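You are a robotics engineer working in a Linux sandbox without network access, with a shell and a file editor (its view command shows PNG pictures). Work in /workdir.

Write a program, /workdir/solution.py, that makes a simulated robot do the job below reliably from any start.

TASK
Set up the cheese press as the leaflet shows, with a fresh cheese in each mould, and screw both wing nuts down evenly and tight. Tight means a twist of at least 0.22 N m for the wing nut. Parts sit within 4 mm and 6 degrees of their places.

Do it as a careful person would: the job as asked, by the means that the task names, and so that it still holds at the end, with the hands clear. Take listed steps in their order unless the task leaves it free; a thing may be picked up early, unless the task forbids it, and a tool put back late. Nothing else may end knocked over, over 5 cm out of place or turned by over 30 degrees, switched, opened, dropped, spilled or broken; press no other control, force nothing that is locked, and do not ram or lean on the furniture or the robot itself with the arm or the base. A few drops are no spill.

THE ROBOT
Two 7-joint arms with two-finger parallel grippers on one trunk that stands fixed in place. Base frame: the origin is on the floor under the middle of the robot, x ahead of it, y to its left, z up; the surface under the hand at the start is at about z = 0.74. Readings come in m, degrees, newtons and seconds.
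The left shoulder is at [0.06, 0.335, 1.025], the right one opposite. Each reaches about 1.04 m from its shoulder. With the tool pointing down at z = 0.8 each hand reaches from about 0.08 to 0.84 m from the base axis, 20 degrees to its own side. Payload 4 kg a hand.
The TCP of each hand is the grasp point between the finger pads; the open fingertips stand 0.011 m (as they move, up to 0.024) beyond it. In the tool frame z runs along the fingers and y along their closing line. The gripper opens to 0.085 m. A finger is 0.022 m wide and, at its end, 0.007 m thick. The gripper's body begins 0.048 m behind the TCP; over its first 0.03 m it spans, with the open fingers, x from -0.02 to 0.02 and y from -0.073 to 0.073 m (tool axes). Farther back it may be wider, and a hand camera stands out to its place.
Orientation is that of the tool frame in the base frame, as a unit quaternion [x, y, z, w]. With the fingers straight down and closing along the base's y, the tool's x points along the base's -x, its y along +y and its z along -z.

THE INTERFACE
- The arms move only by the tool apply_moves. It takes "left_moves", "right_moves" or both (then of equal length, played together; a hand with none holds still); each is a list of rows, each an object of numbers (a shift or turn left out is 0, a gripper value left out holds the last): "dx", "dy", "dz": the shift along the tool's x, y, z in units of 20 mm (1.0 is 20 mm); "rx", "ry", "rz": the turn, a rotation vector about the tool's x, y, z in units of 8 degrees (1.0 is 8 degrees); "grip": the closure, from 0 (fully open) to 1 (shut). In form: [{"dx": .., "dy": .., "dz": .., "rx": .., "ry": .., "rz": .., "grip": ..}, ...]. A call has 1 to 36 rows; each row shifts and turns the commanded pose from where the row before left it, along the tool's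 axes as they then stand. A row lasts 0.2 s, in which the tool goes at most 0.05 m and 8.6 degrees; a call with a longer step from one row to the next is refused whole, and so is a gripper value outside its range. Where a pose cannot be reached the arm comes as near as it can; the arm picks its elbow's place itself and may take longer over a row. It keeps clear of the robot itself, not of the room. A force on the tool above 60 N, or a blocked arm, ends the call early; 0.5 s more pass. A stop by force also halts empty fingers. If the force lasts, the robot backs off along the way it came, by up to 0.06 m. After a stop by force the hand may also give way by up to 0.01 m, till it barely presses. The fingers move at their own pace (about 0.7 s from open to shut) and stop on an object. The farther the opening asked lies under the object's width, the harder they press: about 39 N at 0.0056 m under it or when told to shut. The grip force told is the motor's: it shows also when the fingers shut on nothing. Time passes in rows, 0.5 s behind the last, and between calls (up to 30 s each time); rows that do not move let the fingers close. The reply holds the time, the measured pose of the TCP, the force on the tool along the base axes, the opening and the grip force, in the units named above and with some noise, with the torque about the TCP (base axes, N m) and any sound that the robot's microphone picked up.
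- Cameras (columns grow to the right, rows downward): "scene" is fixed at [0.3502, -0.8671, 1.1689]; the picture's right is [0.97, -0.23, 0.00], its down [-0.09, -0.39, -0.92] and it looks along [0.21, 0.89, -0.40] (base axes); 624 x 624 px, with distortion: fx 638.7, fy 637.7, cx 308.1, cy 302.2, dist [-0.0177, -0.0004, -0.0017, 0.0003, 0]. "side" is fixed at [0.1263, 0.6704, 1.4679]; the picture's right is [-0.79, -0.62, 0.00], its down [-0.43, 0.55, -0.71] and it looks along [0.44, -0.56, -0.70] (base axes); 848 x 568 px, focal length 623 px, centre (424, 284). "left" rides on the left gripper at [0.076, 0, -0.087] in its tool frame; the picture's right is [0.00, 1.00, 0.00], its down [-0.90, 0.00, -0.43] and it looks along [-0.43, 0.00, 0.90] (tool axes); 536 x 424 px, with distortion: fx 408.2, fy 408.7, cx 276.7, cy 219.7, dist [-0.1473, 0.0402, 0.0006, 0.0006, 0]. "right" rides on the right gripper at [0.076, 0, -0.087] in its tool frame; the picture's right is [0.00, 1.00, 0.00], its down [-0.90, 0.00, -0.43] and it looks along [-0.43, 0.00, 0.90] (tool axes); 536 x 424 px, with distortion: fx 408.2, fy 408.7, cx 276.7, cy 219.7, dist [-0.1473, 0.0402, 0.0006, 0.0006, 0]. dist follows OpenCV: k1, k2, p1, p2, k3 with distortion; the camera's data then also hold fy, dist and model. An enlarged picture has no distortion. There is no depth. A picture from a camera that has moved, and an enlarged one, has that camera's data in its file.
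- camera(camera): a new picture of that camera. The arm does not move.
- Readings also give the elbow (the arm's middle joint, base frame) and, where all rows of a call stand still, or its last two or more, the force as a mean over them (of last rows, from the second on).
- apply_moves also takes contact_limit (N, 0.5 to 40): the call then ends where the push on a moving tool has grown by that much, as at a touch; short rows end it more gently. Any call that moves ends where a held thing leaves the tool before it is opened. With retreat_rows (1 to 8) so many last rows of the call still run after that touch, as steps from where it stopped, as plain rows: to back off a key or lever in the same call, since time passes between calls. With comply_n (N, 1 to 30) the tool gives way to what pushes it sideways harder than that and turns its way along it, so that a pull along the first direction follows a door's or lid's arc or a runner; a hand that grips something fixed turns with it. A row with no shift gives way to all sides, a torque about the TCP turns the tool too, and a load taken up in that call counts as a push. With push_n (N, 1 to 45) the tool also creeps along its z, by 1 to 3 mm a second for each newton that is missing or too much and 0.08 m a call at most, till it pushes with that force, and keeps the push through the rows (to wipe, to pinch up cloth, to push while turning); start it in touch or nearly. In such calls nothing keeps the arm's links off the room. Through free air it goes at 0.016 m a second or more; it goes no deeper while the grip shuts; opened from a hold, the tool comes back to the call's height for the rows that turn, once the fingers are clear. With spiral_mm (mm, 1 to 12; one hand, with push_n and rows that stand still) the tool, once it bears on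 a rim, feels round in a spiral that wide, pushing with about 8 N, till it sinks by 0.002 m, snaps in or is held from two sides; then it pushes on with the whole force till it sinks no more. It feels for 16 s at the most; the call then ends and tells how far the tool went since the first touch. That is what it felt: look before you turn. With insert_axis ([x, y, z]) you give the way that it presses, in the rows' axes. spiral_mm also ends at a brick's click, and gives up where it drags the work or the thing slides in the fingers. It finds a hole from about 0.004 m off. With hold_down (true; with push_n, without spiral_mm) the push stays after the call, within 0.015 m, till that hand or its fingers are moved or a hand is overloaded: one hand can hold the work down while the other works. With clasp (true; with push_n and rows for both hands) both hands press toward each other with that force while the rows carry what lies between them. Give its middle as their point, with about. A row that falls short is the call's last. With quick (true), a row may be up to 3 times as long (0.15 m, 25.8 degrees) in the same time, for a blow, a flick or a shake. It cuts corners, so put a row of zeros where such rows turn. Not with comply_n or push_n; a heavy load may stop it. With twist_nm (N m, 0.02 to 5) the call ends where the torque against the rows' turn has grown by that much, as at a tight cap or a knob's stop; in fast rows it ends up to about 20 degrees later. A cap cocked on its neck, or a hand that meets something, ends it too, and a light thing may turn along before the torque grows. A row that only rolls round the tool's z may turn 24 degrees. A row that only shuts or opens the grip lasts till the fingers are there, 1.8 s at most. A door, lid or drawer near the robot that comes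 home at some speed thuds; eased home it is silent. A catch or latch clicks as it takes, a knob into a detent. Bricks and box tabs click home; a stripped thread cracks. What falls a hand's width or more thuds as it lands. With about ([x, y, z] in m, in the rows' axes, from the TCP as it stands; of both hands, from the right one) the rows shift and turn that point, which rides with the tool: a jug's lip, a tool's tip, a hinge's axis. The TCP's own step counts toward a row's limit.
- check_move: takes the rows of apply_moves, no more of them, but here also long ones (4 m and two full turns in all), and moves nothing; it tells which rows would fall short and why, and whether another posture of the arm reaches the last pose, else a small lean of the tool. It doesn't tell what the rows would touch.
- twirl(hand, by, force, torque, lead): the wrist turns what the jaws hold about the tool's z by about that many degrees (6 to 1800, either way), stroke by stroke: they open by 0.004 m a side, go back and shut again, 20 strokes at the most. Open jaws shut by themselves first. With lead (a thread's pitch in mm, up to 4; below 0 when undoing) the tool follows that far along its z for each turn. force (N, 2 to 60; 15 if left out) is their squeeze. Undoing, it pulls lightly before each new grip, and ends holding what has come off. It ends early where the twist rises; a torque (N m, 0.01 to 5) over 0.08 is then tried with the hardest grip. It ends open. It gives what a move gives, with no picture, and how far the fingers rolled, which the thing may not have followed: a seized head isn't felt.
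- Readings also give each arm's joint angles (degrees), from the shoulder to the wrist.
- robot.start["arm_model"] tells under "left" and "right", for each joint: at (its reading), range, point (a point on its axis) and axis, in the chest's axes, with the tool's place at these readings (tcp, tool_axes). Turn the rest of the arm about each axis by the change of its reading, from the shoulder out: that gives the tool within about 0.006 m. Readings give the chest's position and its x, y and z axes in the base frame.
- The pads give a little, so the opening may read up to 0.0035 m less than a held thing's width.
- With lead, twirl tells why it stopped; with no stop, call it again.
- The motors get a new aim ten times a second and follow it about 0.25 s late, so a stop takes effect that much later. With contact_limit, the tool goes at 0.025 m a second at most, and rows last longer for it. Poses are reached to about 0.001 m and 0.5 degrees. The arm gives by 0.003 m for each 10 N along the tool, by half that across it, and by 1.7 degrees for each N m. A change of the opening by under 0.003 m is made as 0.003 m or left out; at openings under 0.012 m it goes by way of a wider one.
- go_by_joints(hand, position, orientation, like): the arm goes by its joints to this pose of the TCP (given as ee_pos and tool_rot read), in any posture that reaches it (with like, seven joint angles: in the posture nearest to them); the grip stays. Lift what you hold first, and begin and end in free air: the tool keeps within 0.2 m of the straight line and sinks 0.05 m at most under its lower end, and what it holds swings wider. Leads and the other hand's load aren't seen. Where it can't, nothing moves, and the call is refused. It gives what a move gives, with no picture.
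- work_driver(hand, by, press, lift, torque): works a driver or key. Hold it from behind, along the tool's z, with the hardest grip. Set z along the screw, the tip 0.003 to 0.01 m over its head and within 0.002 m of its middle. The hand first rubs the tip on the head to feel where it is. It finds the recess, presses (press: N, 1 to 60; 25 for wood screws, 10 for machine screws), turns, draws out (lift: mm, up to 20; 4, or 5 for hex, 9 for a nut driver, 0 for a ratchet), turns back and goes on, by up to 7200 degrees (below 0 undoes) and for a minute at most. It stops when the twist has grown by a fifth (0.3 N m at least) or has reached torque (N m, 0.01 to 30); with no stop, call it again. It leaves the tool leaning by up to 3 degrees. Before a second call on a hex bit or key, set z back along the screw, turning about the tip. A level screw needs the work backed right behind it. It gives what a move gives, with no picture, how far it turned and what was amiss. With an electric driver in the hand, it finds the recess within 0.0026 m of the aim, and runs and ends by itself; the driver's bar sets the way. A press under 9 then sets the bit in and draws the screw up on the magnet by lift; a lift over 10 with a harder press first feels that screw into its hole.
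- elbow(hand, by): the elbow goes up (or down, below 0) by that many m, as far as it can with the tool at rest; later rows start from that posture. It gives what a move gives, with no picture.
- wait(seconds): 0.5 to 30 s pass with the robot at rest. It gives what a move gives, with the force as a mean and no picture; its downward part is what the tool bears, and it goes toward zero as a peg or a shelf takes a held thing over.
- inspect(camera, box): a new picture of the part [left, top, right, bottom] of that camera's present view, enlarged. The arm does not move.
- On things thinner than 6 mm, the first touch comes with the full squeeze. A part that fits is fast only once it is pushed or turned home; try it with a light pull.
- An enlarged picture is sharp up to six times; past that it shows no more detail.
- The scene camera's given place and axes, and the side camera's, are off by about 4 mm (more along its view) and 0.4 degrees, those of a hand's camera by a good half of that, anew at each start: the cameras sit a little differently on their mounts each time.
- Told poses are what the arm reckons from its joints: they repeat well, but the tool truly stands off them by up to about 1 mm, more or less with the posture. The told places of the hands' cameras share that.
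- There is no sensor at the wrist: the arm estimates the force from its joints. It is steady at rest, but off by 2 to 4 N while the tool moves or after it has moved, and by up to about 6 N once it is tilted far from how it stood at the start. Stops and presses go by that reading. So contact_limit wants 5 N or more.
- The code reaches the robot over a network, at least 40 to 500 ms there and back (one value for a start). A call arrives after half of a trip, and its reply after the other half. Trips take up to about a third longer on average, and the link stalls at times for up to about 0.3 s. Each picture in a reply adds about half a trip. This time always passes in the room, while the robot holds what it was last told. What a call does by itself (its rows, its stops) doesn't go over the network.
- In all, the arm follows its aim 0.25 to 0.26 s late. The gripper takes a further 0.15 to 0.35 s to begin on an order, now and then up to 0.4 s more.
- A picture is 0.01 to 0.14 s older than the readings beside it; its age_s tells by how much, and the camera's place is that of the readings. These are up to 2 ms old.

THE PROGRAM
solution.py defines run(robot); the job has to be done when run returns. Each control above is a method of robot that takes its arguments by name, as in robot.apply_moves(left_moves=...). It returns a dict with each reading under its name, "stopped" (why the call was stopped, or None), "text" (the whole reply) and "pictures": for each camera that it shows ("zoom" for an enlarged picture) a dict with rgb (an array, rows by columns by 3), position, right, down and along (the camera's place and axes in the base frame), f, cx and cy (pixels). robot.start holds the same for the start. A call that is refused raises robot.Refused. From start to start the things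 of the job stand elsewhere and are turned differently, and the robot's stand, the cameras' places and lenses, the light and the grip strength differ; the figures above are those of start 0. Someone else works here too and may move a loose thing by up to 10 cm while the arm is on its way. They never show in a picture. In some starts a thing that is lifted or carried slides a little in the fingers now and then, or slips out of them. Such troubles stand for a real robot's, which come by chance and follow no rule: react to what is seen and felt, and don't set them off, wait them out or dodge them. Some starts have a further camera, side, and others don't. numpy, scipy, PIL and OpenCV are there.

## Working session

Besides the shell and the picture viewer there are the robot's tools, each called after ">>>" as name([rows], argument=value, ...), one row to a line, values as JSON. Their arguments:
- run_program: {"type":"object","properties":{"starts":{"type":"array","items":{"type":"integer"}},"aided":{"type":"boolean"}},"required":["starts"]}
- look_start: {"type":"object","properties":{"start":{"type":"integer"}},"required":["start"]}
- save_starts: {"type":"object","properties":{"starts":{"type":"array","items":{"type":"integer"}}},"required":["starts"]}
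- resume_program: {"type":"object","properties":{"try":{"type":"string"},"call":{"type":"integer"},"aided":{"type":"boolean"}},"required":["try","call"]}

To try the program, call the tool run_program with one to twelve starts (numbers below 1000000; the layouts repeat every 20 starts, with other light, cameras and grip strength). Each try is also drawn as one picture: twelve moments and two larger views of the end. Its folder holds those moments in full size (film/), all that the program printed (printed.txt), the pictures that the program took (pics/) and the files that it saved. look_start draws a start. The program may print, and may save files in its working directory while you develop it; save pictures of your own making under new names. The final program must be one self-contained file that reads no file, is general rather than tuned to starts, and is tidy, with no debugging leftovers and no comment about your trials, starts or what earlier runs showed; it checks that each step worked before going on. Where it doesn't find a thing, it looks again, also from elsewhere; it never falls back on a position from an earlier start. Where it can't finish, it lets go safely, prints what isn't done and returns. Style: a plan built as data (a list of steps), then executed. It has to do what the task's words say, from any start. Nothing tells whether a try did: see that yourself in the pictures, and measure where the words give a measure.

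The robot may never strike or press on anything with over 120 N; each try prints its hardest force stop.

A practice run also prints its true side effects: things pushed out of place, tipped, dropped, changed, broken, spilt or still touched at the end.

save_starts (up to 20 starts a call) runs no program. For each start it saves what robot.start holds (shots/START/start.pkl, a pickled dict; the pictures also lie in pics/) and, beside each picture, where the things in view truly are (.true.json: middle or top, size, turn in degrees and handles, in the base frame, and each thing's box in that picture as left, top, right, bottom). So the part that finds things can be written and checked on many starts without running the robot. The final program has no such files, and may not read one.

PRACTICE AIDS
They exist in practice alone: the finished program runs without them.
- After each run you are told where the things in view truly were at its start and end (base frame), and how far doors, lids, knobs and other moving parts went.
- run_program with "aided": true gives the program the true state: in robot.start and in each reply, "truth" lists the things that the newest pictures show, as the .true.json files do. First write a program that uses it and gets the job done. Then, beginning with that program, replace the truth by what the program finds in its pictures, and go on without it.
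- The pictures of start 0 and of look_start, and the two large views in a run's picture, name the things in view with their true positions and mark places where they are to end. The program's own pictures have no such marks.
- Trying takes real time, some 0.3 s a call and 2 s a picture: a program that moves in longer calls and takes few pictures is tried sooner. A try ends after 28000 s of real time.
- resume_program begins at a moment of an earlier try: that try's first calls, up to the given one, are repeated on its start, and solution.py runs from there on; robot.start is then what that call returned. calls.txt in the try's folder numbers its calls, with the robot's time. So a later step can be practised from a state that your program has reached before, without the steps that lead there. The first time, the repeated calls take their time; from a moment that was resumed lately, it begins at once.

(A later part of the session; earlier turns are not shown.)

```bash
cd /workdir; cat src/e_room.py; cat src/b_parts.py
```

```text
# ------------------------------------------------------------------------------------ the room

STOCK = [BASE, LEAFLET, BAR, PAN, BOARD] + 2 * [MOULD, CHEESE, FOLLOWER, PUSHER, WASHER, NUT]
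CELL = 0.004
# The heights over the table of the faces on which a part may lie, and with those between them.
LEVELS = [height * MM for height in (0, 26, 38, 82, 88, 94, 124, 144)]
LIFTS = sorted(LEVELS + [height * MM for height in (13, 52, 67, 109, 155)])
CORNER, FAR_CORNER = np.array([0.15, -0.68]), np.array([1.1, 0.68])

Find = namedtuple("Find", "merit pose rest awry")


class Thing:
    """A thing on the table; its pose is None while it is not known or the thing is in a hand.
    After a fall it may lie awry: on anything, and only roughly as in its rest."""

    def __init__(self, kind, pose=None, rest=UPRIGHT):
        self.kind, self.pose, self.rest = kind, pose, rest
        self.fitted, self.awry, self.last_seen = False, False, None

    @property
    def skin(self):
        return self.pose(self.kind.shape.skin)

    @property
    def middle(self):
        return self.pose(self.kind.shape.middle)

    def lose(self, near=None):
        self.last_seen, self.pose = self.pose.p if near is None else near, None
        self.fitted = self.awry = False

    def assume(self, find):
        self.pose, self.rest, self.awry = find.pose, find.rest, False
        if find.awry:
            self.lie_awry(find.pose)

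    def lie_awry(self, pose):
        """Notes a pose with the rest that is nearest to it, in which the part's x axis is the level one."""
        rests = [rest for rest in (*self.kind.rests, *self.kind.tumbles) if rest is not ON_POST]
        self.rest, self.awry = min(rests, key=lambda rest: abs(rest.tilt - pose.tilt)), True
        tipped = Pose(pose.p, spin(Z, bearing(pose.R[:, 2]) - 90) @ spin(X, -pose.tilt))
        self.pose = pose if not self.rest.tilt else likest(self.kind, pose, tipped) if self.kind.period else tipped


def look_alikes(period, pose, rest=UPRIGHT):
    """The poses in which a part looks the same as in this one."""
    return [pose] if rest.tilt else [pose @ Pose(R=spin(Z, yaw)) for yaw in range(0, 360, period or 15)]


def likest(kind, pose, model, rest=UPRIGHT):
    return max(look_alikes(kind.period, pose, rest), key=lambda alike: np.trace(alike.R.T @ model.R))


def levelled(pose, rest):
    """The pose without any lean, or without any roll about its own axis for a part that lies."""
    if not rest.tilt:
        return Pose.flat(*pose.p, pose.yaw)
    hub = pose(rest.local(rest.p[2] * Z))
    return Pose.flat(*(hub - rest.p[2] * Z), bearing(pose.R[:, 2]) - 90) @ rest


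def cells(points):
    return np.round((points[..., :2].clip(CORNER, FAR_CORNER - CELL) - CORNER) / CELL).astype(np.int32)


def footprints(clouds):
    """A floor plan with each cloud's convex outline filled in."""
    plan = np.zeros(cells(FAR_CORNER)[::-1] + 1, np.uint8)
    for cloud in clouds:
        cv2.fillConvexPoly(plan, cv2.convexHull(cells(cloud)), 1)
    return plan


def plan_values(plan, points):
    at = cells(points)
    return plan[at[..., 1], at[..., 0]]


class Room:
    """What is known of the things on the table."""

    def __init__(self):
        self.things = [Thing(kind) for kind in STOCK]
        self.base, self.washer_rest = self.things[0], Thing(REST)
        self.press = []
        self.add_to_press(self.base)
        self.table, self.sides = np.zeros((0, 3)), (0.0, 0.0)

    def known(self, without=()):
        return [thing for thing in (*self.things, self.washer_rest) if thing.pose and thing not in without]

    def loose(self, kind):
        return [thing for thing in self.things if thing.kind is kind and not thing.fitted]

    def nearest(self, kind, point):
        return min((part for part in self.press if part.kind is kind), key=lambda part: norm(part.pose.p - point))

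    def part(self, kind, side):
        """The press's part of this kind on the left (1) or right (-1)."""
        return self.nearest(kind, self.base.pose(side * ROD * X))

    def screens(self, target=None):
        """What may hide the target; the base does not hide its own rods."""
        without = [target, self.base] if target and target.kind is ROD_END else [target]
        return [(thing.kind.shape, thing.pose) for thing in self.known(without)]

    def obstacles(self, without=()):
        return Obstacles([thing.skin for thing in self.known(without)], self.sides)

    def add_rods(self):
        self.base.pose = likest(BASE, self.base.pose, Pose(R=spin(Z, 90)))
        for side in (-1, 1):
            self.add_to_press(Thing(ROD_END, self.base.pose @ Pose((side * ROD, 0, ROD_TOP))))

    def add_to_press(self, thing):
        thing.fitted = True
        self.press.append(thing)

    def place(self, thing, pose):
        """Notes a thing's pose; the press moves as a whole, and the washers' rest with a washer on it."""
        move = pose @ thing.pose.inverse()
        if thing.fitted and thing.kind is NUT:
            far_rod = 2 * self.base.pose.p - thing.pose.p
            swing = wrap(bearing(pose.p - far_rod) - bearing(thing.pose.p - far_rod))
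            move = Pose(pose.p - thing.pose.p).turned(swing * Z, pose.p)
        if thing.fitted:
            for part in self.press:
                part.pose = move @ part.pose
        elif thing.rest is ON_POST and self.washer_rest.pose and norm(pose.p - thing.pose.p) > 0.003:
            self.washer_rest.pose = move @ self.washer_rest.pose
        thing.pose = pose

    def taken(self):
        return footprints(thing.skin for thing in self.known([self.washer_rest]))

    def take_stock(self, views, wanted, least, gloom):
        """Searches views from above for the wanted things, which must not be known at present."""
        chart, finds = Chart(views, CORNER, FAR_CORNER, gloom), []
        free = 1 - plan_values(self.taken(), chart.grid)
        for kind in dict.fromkeys(thing.kind for thing in wanted):
            for rest in kind.rests:
                for score, guess in chart.search(kind, rest, 2 * STOCK.count(kind) + 1, free=free):
                    if score > 0.1:
                        found = fit(views, kind.shape, guess, on_table(kind, rest, 0.006, 6), self.screens())
                        finds.append((np.sqrt(score * found.quality), kind, rest, found.pose))
        for score, kind, rest, pose in sorted(finds, key=lambda find: -find[0]):
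            missing = [thing for thing in wanted if thing.kind is kind and not thing.pose]
            if missing and score > least and plan_values(self.taken(), pose(kind.shape.skin)).mean() < 0.3:
                missing[0].pose, missing[0].rest = pose, rest
        posts = [thing.pose.p for thing in self.loose(WASHER) if thing.pose and thing.rest is ON_POST]
        if len(posts) == 2 and norm(posts[0] - posts[1]) < 0.06:
            self.washer_rest.pose = Pose.flat(*np.mean(posts, 0)[:2], TABLE, bearing(posts[0] - posts[1]))
        self.note_table()

    def whereabouts(self, views, thing, near, reach, heights=(0, 0), gloom=1):
        """Where views suggest that a lost thing lies, in any way and about so high over the table; best first."""
        kind, count, reach = thing.kind, 3 + int(5 * reach), reach + thing.kind.shape.size.max() / 2
        chart = Chart(views, np.maximum(near[:2] - reach, CORNER), np.minimum(near[:2] + reach, FAR_CORNER), gloom)
        lifts = [lift for lift in LIFTS if heights[0] - 0.005 < lift < heights[1] + 0.005]
        guesses = [(score if self.sides[0] < guess.p[1] < self.sides[1] else score / 2, guess, rest, lift in LEVELS)
                   for rest in (*kind.rests, *kind.tumbles) for lift in (lifts[:1] if rest is ON_POST else lifts)
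                   for score, guess in chart.search(kind, rest, count, lift)
                   if score and self.may_lie(thing, guess, 0.011)]
        finds = []
        for score, guess, rest, on_a_face in sorted(guesses, key=lambda guess: -guess[0])[:15 + 2 * count]:
            trials = [(guess, anyhow(kind, guess, 0.008, 14), 1.0, True)]
            if on_a_face and rest in kind.rests:
                trials += [(guess, on_table(kind, rest, 0.006, 6), 1.1, False)]
            elif on_a_face and 89 < rest.tilt < 115 and not kind.period:
                turned = [guess.turned(yaw * Z, guess(kind.shape.middle)) for yaw in range(0, 360, 90)]
                trials += [(pose, on_table(kind, rest, 0.006, 22), 1.1, True) for pose in turned]
            for pose, free, weight, awry in trials:
                found = fit(views, kind.shape, pose, free, self.screens())
                match = found.quality * min(1, found.seen / len(views) / 0.4)
                if self.may_lie(thing, found.pose):
                    finds.append(Find(weight * np.cbrt(score * match ** 2), found.pose, rest, awry))
        return sorted(finds, key=lambda find: -find.merit)

    def may_lie(self, thing, pose, leeway=0.005):
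        """Whether a thing could lie there: on something, and not in anything."""
        shape = thing.kind.shape
        skin, middle = pose(shape.skin), pose(shape.middle)
        gap = skin[:, 2].min() - TABLE
        for other in self.known([thing]):
            if other.kind is thing.kind and norm(other.middle - middle) < max(0.025, 0.9 * shape.size.min()):
                return False
            gap = min(gap, shape.distance(pose.local(other.skin)), other.kind.shape.distance(other.pose.local(skin)))
        return abs(gap) < leeway

    def note_table(self):
        """All between the places where parts have been seen is table; furniture may stand close beside that."""
        points = np.vstack([self.table] + [thing.skin for thing in self.known() if thing.kind is not LEAFLET])
        if len(points):
            right = points[:, 1].min() - (0.02 if len(self.table) else 0.09)
            self.sides = min(self.sides[0], right), max(self.sides[1], points[:, 1].max() + 0.02)
            self.table = points[cv2.convexHull(points[:, :2].astype(np.float32), returnPoints=False).ravel()]

    def free_table(self, without=()):
        """A floor plan of how far each place on the table is from the nearest thing."""
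        things = footprints(thing.skin for thing in self.known(without))
        return cv2.distanceTransform(1 - things, cv2.DIST_L2, 3) * CELL * footprints([self.table])

    def detour(self, line):
        """The bend that keeps a load over free table and away from the rods, as far as that is worth it."""
        gaps, rods = self.free_table(), self.base.pose(RODS)

        def risk(bend):
            points = line + bend
            by_rod = norm(points[:, None, :2] - rods[:, :2]).min(1) < 0.09
            risks = 1 + 3 * (plan_values(gaps, points) < 0.025) + 4 * by_rod + 99 * (points[:, 0] < 0.27)
            return risks[1:] @ norm(np.diff(points, axis=0))

        bulges = itertools.product(np.arange(-4, 3) * 0.04, np.arange(-2, 3) * 0.04, [0])
        return min((np.outer(4 * SHARES * (1 - SHARES), bulge) for bulge in bulges), key=risk)

    def free_spots(self, thing, rest):
        """Lists of poses in which the thing could be set down, one list for each place, the best place first."""
        gaps, skin = self.free_table([thing]), thing.kind.shape.skin[::3]
        period = 360 if rest.tilt else thing.kind.period
        spots = []
        for x, y in itertools.product(np.arange(0.28, 0.7, 0.025), np.arange(-0.35, 0.36, 0.05)):
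            poses = [Pose.flat(x, y, TABLE, yaw) @ rest for yaw in range(0, period or 1, 30)]
            rooms = [plan_values(gaps, pose(skin)).min() for pose in poses]
            if max(rooms) > 0.012:
                merit = min(max(rooms), 0.07) - 0.08 * np.hypot(x - 0.42, y)
                spots.append((merit, [pose for pose, room in zip(poses, rooms) if room > 0.012]))
        return [poses for _, poses in sorted(spots, key=lambda spot: -spot[0])]


class Obstacles:
    """Points that a hand has to keep clear of, with the table and whatever stands to both sides of the parts."""

    def __init__(self, clouds, sides):
        self.points, self.sides = np.vstack([np.zeros((0, 3))] + clouds).T.astype(np.float32, order="C"), sides

    def gaps(self, tool, boxes, floor=TABLE):
        """For each box riding on the tool, how far it is from the nearest obstacle."""
        centres, halves = (boxes[:, 1] + boxes[:, 0]) / 2, (boxes[:, 1] - boxes[:, 0]) / 2
        lows, highs = (tool(centres) + sign * halves @ np.abs(tool.R.T) for sign in (-1, 1))
        beside = np.minimum(lows[:, 1] - self.sides[0], self.sides[1] - highs[:, 1])
        gaps = np.minimum(lows[:, 2] - floor, np.maximum(beside, lows[:, 2] - TABLE - 0.24))
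        near = ((self.points > lows.min(0)[:, None] - 0.035) & (self.points < highs.max(0)[:, None] + 0.035)).all(0)
        if near.any():
            x, y, z = (np.abs(along - centre[:, None]) - half[:, None]
                       for along, centre, half in zip(tool.local(self.points[:, near].T).T, centres.T, halves.T))
            gaps = np.minimum(gaps, np.maximum(np.maximum(x, y), z).min(1))
        return gaps

    def allow(self, tool, opening):
        """Whether a pose that has strayed from a planned one still leaves the hand some room."""
        return (self.gaps(tool, hand_boxes(opening)) > BOX_MARGINS / 3).all()

    def squeeze(self, tool, opening):
        """How cramped the empty hand is at a pose; infinite if it may touch something."""
        spare = self.gaps(tool, hand_boxes(opening)) - BOX_MARGINS
        return np.inf if spare.min() < 0 else 0.5 * ((1 - spare / 0.012).clip(0) ** 2)[::2].sum()


# --------------------------------------------------------------------------------------- parts

STACK, ROD = 0.046, 0.115
RODS = np.outer((-1, 1), ROD * X)
ROD_TOP = 0.158
WING = [(7.5, 2), (18, 5), (24, 14), (23, 22), (16, 23), (7.5, 11.6)]
THREAD_PITCH = 0.00125


def base_shape():
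    shape = Shape(5).block(290, 136, 0, 26)
    shape.spacing = 2.5
    for at in itertools.product((-55, 55), (-54, 54)):
        shape.block(28, 10, 24, 34, 0.7, at)
    for side in (-1, 1):
        shape.block(10, 36, 24, 34, 0.7, (side * 97.5, 0))
        shape.drum(7, 26, 33, top=0, foot=0, side=0, at=(side * 115, 0))
        shape.drum(4, 33, 157, top=0, foot=0, side=0.6, at=(side * 115, 0)).ring(3, 158, 1.0, (side * 115, 0))
    return shape


def pan_shape():
    shape = Shape(4).prism(rectangle(182, 94), 1, 3, top=0, foot=0.3)
    for side in (-1, 1):
        shape.prism(rectangle(182, 2, (0, side * 46)), 3, 19, top=0, foot=0)
        shape.prism(rectangle(2, 90, (side * 90, 0)), 3, 19, top=0, foot=0)
    return shape.loop(rectangle(182, 94), 19).loop(rectangle(178, 90), 19, 0.6).loop(rectangle(178, 90), 3, 0.6)


def board_shape():
    shape = Shape(3.5).prism(rectangle(173, 85), 0, 8)
    for x in (-46, 46):
        shape.drum(35, 8, 13, top=0.8, foot=0.4, side=0, bore=32, at=(x, 0))
        shape.ring(32, 13, 0.8, (x, 0)).ring(32, 8, 0.4, (x, 0))
    return shape.drum(7, 8, 35, top=0.5, foot=0.3, side=0.5).ring(6, 36, 0.5)


def bar_shape():
    shape = Shape(4).prism(rectangle(276, 34), 0, 20)
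    shape.spacing = 1.3
    return shape.hole(5.2, 20, (-115, 0)).hole(5.2, 20, (115, 0))


def nut_shape():
    shape = Shape(1.3).drum(9, 0, 10.6, bore=4.2, foot=0.7).ring(4.2, 10.6)
    for side in (-1, 1):
        shape.prism(np.array(WING) * (side, 1), -2, 2, top=1, foot=1, pose=Pose(R=spin(X, 90)))
    return shape


def rest_shape():
    shape = Shape(2.5).block(92, 44, 0, 8)
    for x in (-25, 25):
        shape.drum(8.5, 8, 17, top=0, foot=0, side=0, at=(x, 0)).drum(3, 17, 22, top=0.6, foot=0, side=0, at=(x, 0))
    return shape


def leaflet_shape():
    shape = Shape(7).line((-210, 0, 1), (210, 0, 1))
    card = Pose(R=spin(X, 63))
    shape.prism(rectangle(420, 297, (0, 148.5)), -2, 0, top=0, foot=0, pose=card)
    for x in (-210, 210):
        shape.line((x, 0, 0), (x, 297, 0), 1.0, card)
    return shape


# How a part's frame sits over the table in the ways that it may rest. A nut may lie on its hub with
# its wings level, or have rolled onto one wing tip, or have slumped onto both.
UPRIGHT = Pose()
ON_POST = Pose((0, 0, 0.017))
NUT_LYING = Pose((0, -0.011, 0.009), spin(X, -90))
NUT_ROLLED = Pose(NUT_LYING.p, NUT_LYING.R)
NUT_SLUMPED = Pose((0, -0.0096, 0.013), spin(X, -119.5))

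# A colour is brightness, red over green and green over blue, in logs and relative to the table.
Colour = namedtuple("Colour", "mean spread spots")


class Kind:
    """A sort of thing. Its period is the turn after which it looks the same, or 0 if it is round; its rests
    are how it is laid out, and its tumbles how else it may lie after a fall."""

    def __init__(self, name, shape, period, colours=(), rests=(UPRIGHT,), tilts=()):
        self.name, self.shape, self.period, self.colours, self.rests = name, shape, period, colours, rests
        self.tumbles = [self.tipped(tilt) for tilt in tilts]

    def tipped(self, tilt):
        R = spin(X, -tilt)
        return Pose((0, -(R @ self.shape.middle)[1], -(self.shape.skin @ R[2]).min()), R)


def spots_round(radius, z, at=(0, 0)):
    return [(at[0] + radius * np.cos(a), at[1] + radius * np.sin(a), z) for a in np.arange(8) * np.pi / 4]


def spots_over(xs, ys, z):
    return list(itertools.product(xs, ys, [z]))


ORANGE = (0.14, 0.135, 0.16), (0.25, 0.06, 0.11)
DARK_WOOD = (-0.45, 0.19, 0.0), (0.3, 0.1, 0.17)
BLACK = (-1.9, 0.35, 0.1), (0.6, 0.4, 0.5)
WHITE = (0.6, -0.2, -0.28), (0.45, 0.1, 0.12)
BRASS = (-0.25, 0.13, 1.2), (0.95, 0.17, 0.58)
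BARE_TABLE = (-0.1, 0.02, 0.02), (0.4, 0.09, 0.1)

BASE = Kind("base", base_shape(), 180, [
    Colour(*ORANGE, spots_over((-130, -80, -30, 30, 80, 130), (-55, -30, 30, 55), 26)),
    Colour(*DARK_WOOD, spots_over((-55, 55), (-54, 54), 34) + spots_over((-97.5, 97.5), (0,), 34))])
PAN = Kind("whey pan", pan_shape(), 180, [
    Colour((0.4, -0.15, -0.27), (0.6, 0.17, 0.15), spots_over((-75, -40, 0, 40, 75), (-30, 0, 30), 4))])
BOARD = Kind("draining board", board_shape(), 180, [
    Colour((0.48, -0.02, 0.01), (0.25, 0.07, 0.09), spots_over((-78, -46, -18, 18, 46, 78), (-35, -5, 5, 35), 8))])
MOULD = Kind("mould", Shape(2.5).drum(30, 0, 50, bore=27.6).ring(27.6, 50).ring(27.6, 0, 0.4), 0, [
    Colour((0.5, -0.2, -0.28), (0.55, 0.12, 0.15), spots_round(27.5, 50))], tilts=(30, 60, 90))
CHEESE = Kind("cheese", Shape(2.5).drum(25.5, 2, 42, top=0.6).drum(23, 42, 44, foot=0, side=0), 0, [
    Colour((0.7, -0.13, 0.04), (0.25, 0.08, 0.11), spots_round(17, 44) + spots_round(7, 44))], tilts=(30, 60, 90))
FOLLOWER = Kind("follower", Shape(2).drum(26, 0, 12).drum(8, 12, 29, top=0.5).ring(6, 31, 2.0), 0, [
    Colour((0.42, 0.0, 0.05), (0.2, 0.05, 0.08), spots_round(19, 12)), Colour(*BARE_TABLE, spots_round(36, 0))],
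    tilts=(30, 60, 90, 112, 135, 160))
PUSHER = Kind("pusher block", Shape(2).drum(19, 0, 30, bore=9.5).ring(9.5, 30), 0, [
    Colour(*DARK_WOOD, spots_round(14, 30)), Colour(*BLACK, spots_round(3, 30)),
    Colour(*BARE_TABLE, spots_round(34, 0))], tilts=(30, 60, 90))
BAR = Kind("crossbar", bar_shape(), 180, [
    Colour(*ORANGE, spots_over((-130, -90, -45, 0, 45, 90, 130), (-9, 9), 20)),
    Colour((-1.2, 0.3, 0.3), (0.8, 0.4, 0.5), spots_over((-115, 115), (0,), 20))], tilts=(90,))
WASHER = Kind("washer", Shape(1.3).drum(14, 0, 4, bore=4.5).ring(4.5, 4), 0, [
    Colour((0.4, -0.16, -0.26), (0.65, 0.17, 0.14), spots_round(9, 4))], (ON_POST, UPRIGHT), (30, 60))
NUT = Kind("wing nut", nut_shape(), 180, [
    Colour(*BRASS, spots_over((-18, 18), (0,), 15) + spots_over((-14, -7, 7, 14), (0,), 8.5))],
    (NUT_LYING, NUT_SLUMPED, UPRIGHT))
REST = Kind("washer rest", rest_shape(), 180)
LEAFLET = Kind("leaflet", leaflet_shape(), 360, [
    Colour(*WHITE, spots_over(range(-200, 201, 25), (6,), 4)),
    Colour(*BARE_TABLE, spots_over((-225, 225), (5, 10), 4) + spots_over((-150, -50, 50, 150), (-10,), 4))])
ROD_END = Kind("rod", Shape(0.8).drum(4, -28, -1, top=0.3, foot=0, side=0.5).ring(3, 0), 0)


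# ------------------------------------------------------------------------------- the hand's body

FULL_OPENING = 0.0853
PAD_HALF = 0.011
WRIST = 0.3094


def fingertip(opening):
    """How far the fingertips stand beyond the TCP."""
    return np.sqrt(0.057 ** 2 - max(opening / 2 - 0.0063, 0) ** 2) - 0.033


def hand_boxes(opening):
    """Boxes (lowest and highest corner, tool frame) that cover the hand; the first two are the pads."""
    half, tip = opening / 2, fingertip(opening)
    fingers = [((-PAD_HALF, half, tip - 0.0375), (PAD_HALF, half + 0.007, tip)),
               ((-0.008, half + 0.007, tip - 0.041), (0.008, half + 0.0135, tip - 0.007)),
               ((-0.019, half, -0.048), (0.019, half + 0.029, tip - 0.039)),
               ((-0.019, 0.0, -0.1), (0.019, 0.063 + 0.26 * half, -0.045))]
    boxes = []
    for low, high in fingers:
        boxes += [(low, high), ((low[0], -high[1], low[2]), (high[0], -low[1], high[2]))]
    return np.array(boxes + [((-0.038, -0.038, -0.135), (0.038, 0.038, -0.078)),
                             ((-0.054, -0.018, -0.125), (-0.03, 0.018, -0.081)),
                             ((0.03, -0.016, -0.12), (0.099, 0.016, -0.082)),
                             ((-0.046, -0.046, -0.172), (0.078, 0.046, -0.133)),
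                             ((-0.048, -0.048, -0.35), (0.048, 0.048, -0.17))])


BOX_MARGINS = np.array([1, 1, 1.5, 1.5, 3, 3, 5, 5, 6, 6, 7, 10, 18]) * MM


def finger_shape(opening):
    """The fingers as they block the hand camera's view."""
    shape = Shape(1)
    for low, high in hand_boxes(opening)[:8]:
        outline = rectangle(*(high - low + 0.0016)[:2], (high + low)[:2] / 2)
        shape.solids.append(Prism(outline, low[2], high[2] + 0.0008, Pose()))
    return shape


def pad_strips(opening):
    """The light strips on the pads' sides that face the camera."""
    shape, half, tip = Shape(1.2), opening / MM / 2, fingertip(opening) / MM
    for side in (-1, 1):
        inner, outer = side * (half + 1.4), side * (half + 6.5)
        outline = (inner, 3.2), (outer, 3.2), (outer, 37.2), (inner, 37.2)
        corners = [(11.2, y, tip - back) for y, back in outline]
        for a, b, weight in zip(corners, np.roll(corners, -1, 0), (4, 1, 4, 1)):
            shape.line(a, b, weight)
    return shape
```

```bash
cd /workdir; cat src/h_job.py
```

```text
# -------------------------------------------------------------------------------------- the job

# Where a part belongs: on which side, at which place in which part's frame, and by which parts it is aimed.
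Seat = namedtuple("Seat", "kind side support at guides floors entry drop swing")

FORK, FORK_HEIGHT, FORK_PLAY, FORK_LEAD = 0.022, 0.007, 38.8, 12.0
WRIST_SWEEP = 135


class Job:
    """The steps of the job. After a Trouble, each can be taken up again from the state that it left."""

    def __init__(self, robot):
        self.pilot = Pilot(robot)
        self.room, self.hands = self.pilot.room, self.pilot.hands
        self.failures, self.misses = [], 0

    def planner(self, thing):
        return Planner(self.room, self.hands, thing, self.failures)

    def take_stock(self):
        for hand in self.hands:
            hand.rise(max(0, 1.09 - hand.aim.p[2]), 0.03)
            hand.calibrate()
        missing = self.pilot.search([thing for thing in self.room.things if not thing.pose])
        names = [thing.kind.name for thing in missing if thing.kind is not LEAFLET]
        if names:
            raise GiveUp("nowhere to be seen: " + ", ".join(names))
        self.room.add_rods()

    # ---- picking up

    def choose(self, seat):
        """The next carry toward the seat: of a part that is in the way, or else of the one that is easiest."""
        carries = [self.planner(thing).next_carry(self.goal_of(seat))
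                   for thing in self.room.loose(seat.kind) if thing.pose]
        if not any(carries):
            raise GiveUp(f"no hand can get at the {seat.kind.name}")
        return min(filter(None, carries), key=lambda carry: (carry.thing.last_seen is None, carry.cost))

    def pick_up(self, carry):
        """Takes the part, unless a close look shows it too far off for the grip that was planned."""
        hand, thing, grip, jaws = carry.hand, carry.thing, carry.grip, carry.grip.jaws
        rest, tool = thing.rest, carry.pick @ grip.tool
        self.failures.append(tool)
        vantage = self.pilot.vantage(hand, tool.shifted(APPROACH * Z), [thing], OVER_PARTS, jaws.opening)
        self.pilot.travel(hand, vantage, jaws.opening)
        if thing.awry:
            self.pilot.examine([hand.look()[0]], thing)
        else:
            self.pilot.locate([hand.look()[0]], thing, 0.007, 10)
        part = likest(thing.kind, thing.pose, carry.pick, rest)
        tool = part @ grip.tool
        if norm(part.p - carry.pick.p) > 0.007 or norm(turn_of(part.R.T @ carry.pick.R)) > 9:
            self.failures.pop()
            return False
        as_planned = thing.rest is rest or (thing.rest is NUT_LYING and rest is NUT_ROLLED)
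        if not as_planned or not self.room.obstacles([thing]).allow(tool, jaws.opening):
            return False
        self.pilot.come_over(hand, tool)
        if hand.feel(tool, 8) > 0.002:
            raise Trouble(f"the fingers met something on their way to the {thing.kind.name}")
        if not hand.grasp(jaws):
            width = hand.opening
            hand.open_to(jaws.opening)
            if width < jaws.width / 2:
                raise Missing(thing)
            raise Trouble(f"the fingers shut to {width / MM:.1f} mm on the {thing.kind.name}")
        hand.load = Load(thing, grip, grip.tool.inverse().shifted(hand.pose.local(tool.p) * (1, 0, 1)))
        thing.lose()
        self.failures.pop()
        hand.rise(APPROACH)
        return True

    # ---- putting down

    def goal_of(self, seat):
        support = self.room.part(seat.support, seat.side).pose
        return Goal(support @ Pose(seat.at), UPRIGHT, seat.entry, seat.drop, seat.swing, True)

    def line_up(self, hand, goal, seat):
        """Looks at the part and its seat together, from above each of the seat's floors, and corrects the goal.
        The pan's thin rim is a poor guide: it is only half believed, and after a miss the base is consulted first."""
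        turn, views = self.goal_of(seat).pose.inverse() @ goal.pose, []
        looks = [(floor, seat.guides) for floor in seat.floors]
        if PAN in seat.guides and self.misses > 1:
            looks.insert(0, (OVER_PRESS, [BASE]))
        for floor, kinds in looks:
            hover = resting_pose(goal, hand.load.pose).shifted((goal.entry + HOVER) * Z)
            guides = [self.room.nearest(kind, hover.p) for kind in kinds]
            self.pilot.travel(hand, self.pilot.vantage(hand, hover, guides, floor))
            view, tool = hand.look()
            if not self.pilot.check_hold(hand, view, tool):
                raise Trouble(f"the {seat.kind.name} is not made out between the fingers")
            views.append(view)
            for guide in guides:
                expected = guide.pose.p
                self.pilot.locate(views, guide)
                if guide.kind is PAN and norm(expected - guide.pose.p) < 0.007:
                    self.room.place(guide, guide.pose.shifted((expected - guide.pose.p) / 2))
            goal = goal._replace(pose=self.goal_of(seat).pose @ turn)
        return goal

    def nudged(self, pose, hand):
        """After a miss, the aim is varied a little; the crossbar's about the rod that the camera sees."""
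        if self.misses == 1:
            return pose
        if hand.load.thing.kind is BAR and self.misses < 4:
            rod = self.room.nearest(ROD_END, hand.pose(hand.mount.p))
            return pose.turned(0.45 * (-1) ** self.misses * Z, rod.pose.p)
        return pose.shifted(0.001 * spin(Z, 120 * self.misses)[:, 0])

    def lower(self, hand, goal):
        """Feels the part down into place and sees that it does not catch on an edge."""
        kind, rest = hand.load.thing.kind, resting_pose(goal, hand.load.pose)
        self.pilot.come_over(hand, rest)
        for height, allowed in [(goal.entry - 0.007, 0.003), (0, 0.006)] if goal.entry > 0.015 else [(0, 0.003)]:
            if hand.feel(rest.shifted((height - 0.0006) * Z)) > 0.0022 and kind in (WASHER, NUT):
                hand.wriggle()
                rod = self.room.nearest(ROD_END, goal.pose.p)
                self.room.place(rod, rod.pose.shifted(level(hand.pose(hand.load.pose.p) - rod.pose.p)))
            view, tool = hand.look()
            self.pilot.check_hold(hand, view, tool)
            above = ((tool @ hand.load.pose)(kind.shape.skin) - goal.pose(kind.shape.skin))[:, 2] - goal.drop - height
            if above.max() > allowed:
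                raise Trouble(f"the {kind.name} stays {above.max() / MM:.1f} mm above its place")
            if kind is BAR and self.pilot.off_the_rods(view, tool @ hand.load.pose):
                raise Trouble("the crossbar is not on both rods")

    def centre(self, hand, thing, side, tool, jaws):
        """Takes a part again at the pose where it was let go, and shifts it within its play to its place
        over the base, so that the plays of the parts do not add up."""
        for _ in range(3):
            shift, turn = self.pilot.amiss(hand, thing, side)
            if not 0.0014 < norm(shift) + STACK * np.radians(abs(turn)) < 0.009:
                return
            self.pilot.travel(hand, tool.shifted(0.03 * Z), jaws.release)
            if hand.feel(tool) < 0.002 and hand.grasp(jaws):
                hand.rise(0.002)
                hand.feel(tool.turned(turn * Z, thing.pose.p).shifted(shift))
                moved = Pose(tool.p + level(hand.pose.p - tool.p), spin(Z, turn) @ tool.R)
                thing.pose, tool = moved @ tool.inverse() @ thing.pose, moved
            hand.open_to(jaws.release)
            hand.rise(0.03)

    def let_go(self, hand, goal):
        thing, grip, held = hand.load
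        pose = levelled(hand.pose @ held, goal.rest)
        thing.pose = pose.shifted((goal.pose.p[2] - pose.p[2]) * Z)
        thing.rest, hand.load = goal.rest, None
        hand.open_to(grip.jaws.release)
        hand.rise(0.03)
        return thing

    def set_down(self, hand, goal):
        """Puts the held part on the table; the hand makes up for a slide in the fingers if it has the room."""
        rest = resting_pose(goal, hand.load.grip.tool.inverse())
        self.failures.append(rest)
        self.pilot.travel(hand, rest.shifted((OVER_PARTS - TABLE) * Z))
        self.pilot.check_hold(hand, *hand.look())
        thing, grip, held = hand.load
        corrected = resting_pose(goal, held @ Pose(R=spin(Z, -turn_of(grip.tool.R @ held.R)[2])))
        if self.room.obstacles().allow(corrected, grip.jaws.release):
            rest = corrected
        rest = rest.shifted(-0.0006 * Z)
        self.pilot.come_over(hand, rest)
        if hand.feel(rest) > 0.003 and hand.feel(rest) > 0.012:
            raise Trouble(f"the {thing.kind.name} met something on its way down to the table")
        self.failures.pop()
        self.let_go(hand, goal)

    def seated(self, thing, seat):
        """Counts a loose part to the press if it sits in the seat."""
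        place = self.goal_of(seat).pose
        if not thing.pose or norm(level(thing.pose.p - place.p)) > 0.0045:
            return False
        turn = wrap(thing.pose.yaw - place.yaw, thing.kind.period) if thing.kind.period and not seat.swing else 0
        if not -0.006 < thing.pose.p[2] - place.p[2] < 0.003 or max(abs(turn), thing.pose.tilt) > 5:
            return False
        thing.pose = Pose.flat(*thing.pose.p[:2], place.p[2], likest(thing.kind, thing.pose, place).yaw)
        thing.rest, thing.awry = UPRIGHT, False
        self.room.add_to_press(thing)
        return True

    def confirm(self, hand, thing, seat, tool):
        """Sees that the part which was let go sits in its place; if it seems not to, looks from another side too."""
        self.pilot.travel(hand, self.pilot.vantage(hand, tool.shifted(0.03 * Z), [thing], TABLE))
        views, expected = [hand.look()[0]], thing.pose
        with contextlib.suppress(Missing):
            self.pilot.examine(views, thing)
            if self.seated(thing, seat):
                return
        thing.pose, thing.rest, thing.awry = expected, UPRIGHT, False
        views.append(self.pilot.look_closely(thing, 130 if yaw_and_lean(hand.aim.R)[0] < 0 else 230))
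        self.pilot.examine(views, thing)
        if not self.seated(thing, seat):
            raise Trouble(f"the {thing.kind.name} does not sit in its place")

    def fit_part(self, seat):
        """Brings a part to its seat, by way of the table if it has to be turned or to change hands."""
        for _ in range(10):
            hand = next((hand for hand in self.hands if hand.load), None)
            if hand:
                thing, grip, held = hand.load
                _, goal = self.planner(thing).best_goal(hand, grip, held, [self.goal_of(seat)])
                if not goal or self.misses >= 4:
                    goal = self.planner(thing).spot_for_load(hand)
            else:
                parts = self.room.loose(seat.kind)
                if self.pilot.search([thing for thing in parts if not thing.pose]):
                    raise GiveUp(f"a {seat.kind.name} is nowhere to be seen")
                if any(self.seated(thing, seat) for thing in parts):
                    return
                carry = self.choose(seat)
                hand, goal, self.misses = carry.hand, carry.goal, 0
                if not self.pick_up(carry):
                    continue
            if not goal.fine:
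                self.set_down(hand, goal)
                continue
            self.misses += 1
            goal = self.line_up(hand, goal, seat)
            self.lower(hand, goal._replace(pose=self.nudged(goal.pose, hand)))
            if seat.swing:
                hand.screw_on(seat.swing)
                return self.room.add_to_press(self.let_go(hand, goal))
            tool, jaws = Pose(hand.pose.p, hand.aim.R), hand.load.grip.jaws
            thing = self.let_go(hand, goal)
            if seat.kind in (BOARD, MOULD, PUSHER):
                self.centre(hand, thing, seat.side, tool, jaws)
            return self.confirm(hand, thing, seat, tool)
        raise Trouble(f"the {seat.kind.name} gets no nearer to its place")

    # ---- screwing down

    def fork_pose(self, hand, nut):
        """The nearly shut fingers astride the nut's wings, with room for a long turn of the wrist."""
        hub = nut.pose.p + (FORK_HEIGHT + 0.006) * Z
        poses = [hand.leaned(Pose(hub + (fingertip(FORK) - 0.006) * Z, pointing(nut.pose.yaw - FORK_LEAD + half)), hub)
                 for half in (0, 180)]
        return max(poses, key=lambda pose: (hand.heading(pose) - WRIST_SWEEP) % 360)

    def stroke(self, nut, degrees, pace, twist):
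        """Drives the nut round by at most so many degrees; gives the twist that stopped it (or 0) and the turn."""
        reach = {hand: norm(hand.arm(self.fork_pose(hand, nut))) for hand in self.hands}
        hand = min(self.hands, key=lambda hand: max(0.68, reach[hand]) + 0.001 * hand.parked)
        self.pilot.travel(hand, self.fork_pose(hand, nut).shifted(0.024 * Z), FORK)
        self.pilot.locate([hand.look()[0]], nut, 0.004, 25)
        fork = self.fork_pose(hand, nut)
        if hand.feel(fork) > 0.003:
            raise Trouble("the fingers do not get astride the wing nut")
        slack = FORK_PLAY - FORK_LEAD
        degrees = min(degrees, hand.heading(fork) + WRIST_SWEEP - slack)
        hand.play(hand.roll(slack - 6, 8))
        free = hand.torque[2]
        stopped = hand.play(hand.roll(degrees + 6, pace), twist_nm=twist)
        loaded = hand.torque[2]
        rolled = wrap(yaw_and_lean(fork.R)[0] - yaw_and_lean(hand.pose.R)[0] - 150) + 150
        turned = max(0, rolled - slack)
        nut.pose = nut.pose.turned(-turned * Z).shifted(-turned / 360 * THREAD_PITCH * Z)
        eased = hand.roll(-12, 6)
        hand.play(eased + hand.way(eased[-1], eased[-1].shifted(0.024 * Z), step=0.012))
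        return loaded - (free + hand.torque[2]) / 2 if stopped else 0.0, turned

    def run_down(self, side):
        """Spins a nut down to just above its washer."""
        nut, height = self.room.part(NUT, side), self.room.part(WASHER, side).pose.p[2] + 0.0046
        while (degrees := (nut.pose.p[2] - height) / THREAD_PITCH * 360) > 30:
            twist, _ = self.stroke(nut, degrees, 20, 0.6)
            if twist:
                raise Trouble("the wing nut met a twist on its way down")

    def tighten(self, degrees, pace, twist, give, times):
        """Drives the nuts by turns, till each has so many times borne most of the twist and given way only so far."""
        firm = {side: [] for side in BOTH}
        for _ in range(16):
            for side, twists in firm.items():
                borne, turned = self.stroke(self.room.part(NUT, side), degrees, pace, twist)
                if borne > 0.6 * twist and turned < give:
                    twists.append(borne)
            if all(len(twists) >= times for twists in firm.values()):
                return print("twist at the nuts: " + ", ".join(f"{max(twists):.2f} N m" for twists in firm.values()))
        raise GiveUp("the wing nuts do not get tight")

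    def stand_clear(self):
        for hand in self.hands:
            self.pilot.park(hand)

    # ---- when something goes wrong

    def recover(self, trouble):
        """Backs off from the work, and forgets what has turned out wrong."""
        for hand in self.hands:
            if hand.load and isinstance(trouble, Slipped):
                thing, grip, held = hand.load
                thing.lose((hand.pose @ held).p)
                hand.load = None
                hand.open_to(grip.jaws.opening)
            if isinstance(trouble, Short) and trouble.hand is hand:
                hand.unwind()
            elif hand.aim.p[2] < OVER_PRESS + 0.1 and not isinstance(trouble, Missing):
                hand.rise(0.04)
        if isinstance(trouble, Missing) and trouble.thing.fitted:
            self.pilot.find_press()
        elif isinstance(trouble, Missing):
            trouble.thing.lose()

    def perform(self, step, setbacks):
        trouble = None
        for _ in range(TRIES):
            try:
                if trouble:
                    self.recover(trouble)
                return step.action(self, *step.details)
            except setbacks as setback:
                trouble = setback
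                print(f"{step.words}: {trouble}")
        raise GiveUp(f"it went wrong {TRIES} times")

    def put_load_down(self):
        for hand in self.hands:
            if hand.load:
                self.set_down(hand, self.planner(hand.load.thing).spot_for_load(hand))
        self.stand_clear()


# ------------------------------------------------------------------------------------- the plan

Step = namedtuple("Step", "words action details")

TRIES = 16
SIDES = {-1: "right ", 0: "", 1: "left "}


def fittings(kind, sides, support, x, z, entry, guides=None, floors=(TABLE,), drop=0, swing=0):
    """The steps that fit a part on each side, with the lengths in millimetres."""
    guides = guides or [support]
    seats = [Seat(kind, side, support, (side * x * MM, 0, z * MM), guides, floors, entry * MM, drop * MM, swing)
             for side in sides]
    return [Step(f"fit the {SIDES[seat.side]}{kind.name}", Job.fit_part, [seat]) for seat in seats]


MIDDLE, BOTH = (0,), (-1, 1)
PLAN = [
    Step("find the parts", Job.take_stock, []),
    *fittings(PAN, MIDDLE, BASE, x=0, z=26, entry=8, floors=(OVER_PRESS, TABLE)),
    *fittings(BOARD, MIDDLE, PAN, x=0, z=4, entry=16),
    *fittings(MOULD, BOTH, BOARD, x=46, z=8, entry=5),
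    *fittings(CHEESE, BOTH, MOULD, x=0, z=0, entry=27, drop=23),
    *fittings(FOLLOWER, BOTH, MOULD, x=0, z=44, entry=6),
    *fittings(PUSHER, BOTH, FOLLOWER, x=0, z=12, entry=19),
    *fittings(BAR, MIDDLE, BASE, x=0, z=124, entry=34, guides=[BASE, ROD_END]),
    *fittings(WASHER, BOTH, ROD_END, x=0, z=-14, entry=8, drop=6, guides=[BAR, ROD_END]),
    *fittings(NUT, BOTH, ROD_END, x=0, z=-3.4, entry=4, swing=120, guides=[WASHER, ROD_END]),
    *[Step(f"run the {SIDES[side]}wing nut down", Job.run_down, [side]) for side in BOTH],
    Step("draw both nuts snug", Job.tighten, [100, 3, 0.35, 180, 1]),
    Step("tighten both nuts", Job.tighten, [40, 1.2, 0.62, 18, 2]),
    Step("take the hands away", Job.stand_clear, []),
]


def run(robot):
    job, setbacks = Job(robot), (Trouble, robot.Refused, ValueError, cv2.error)
    for number, step in enumerate(PLAN):
        try:
            job.perform(step, setbacks)
        except GiveUp as reason:
            print(f"Giving up: {reason}. Not done: " + "; ".join(left.words for left in PLAN[number:]))
            with contextlib.suppress(GiveUp):
                job.perform(Step("let go", Job.put_load_down, []), setbacks)
            return
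    print("The press is set up and both wing nuts are tight.")
```

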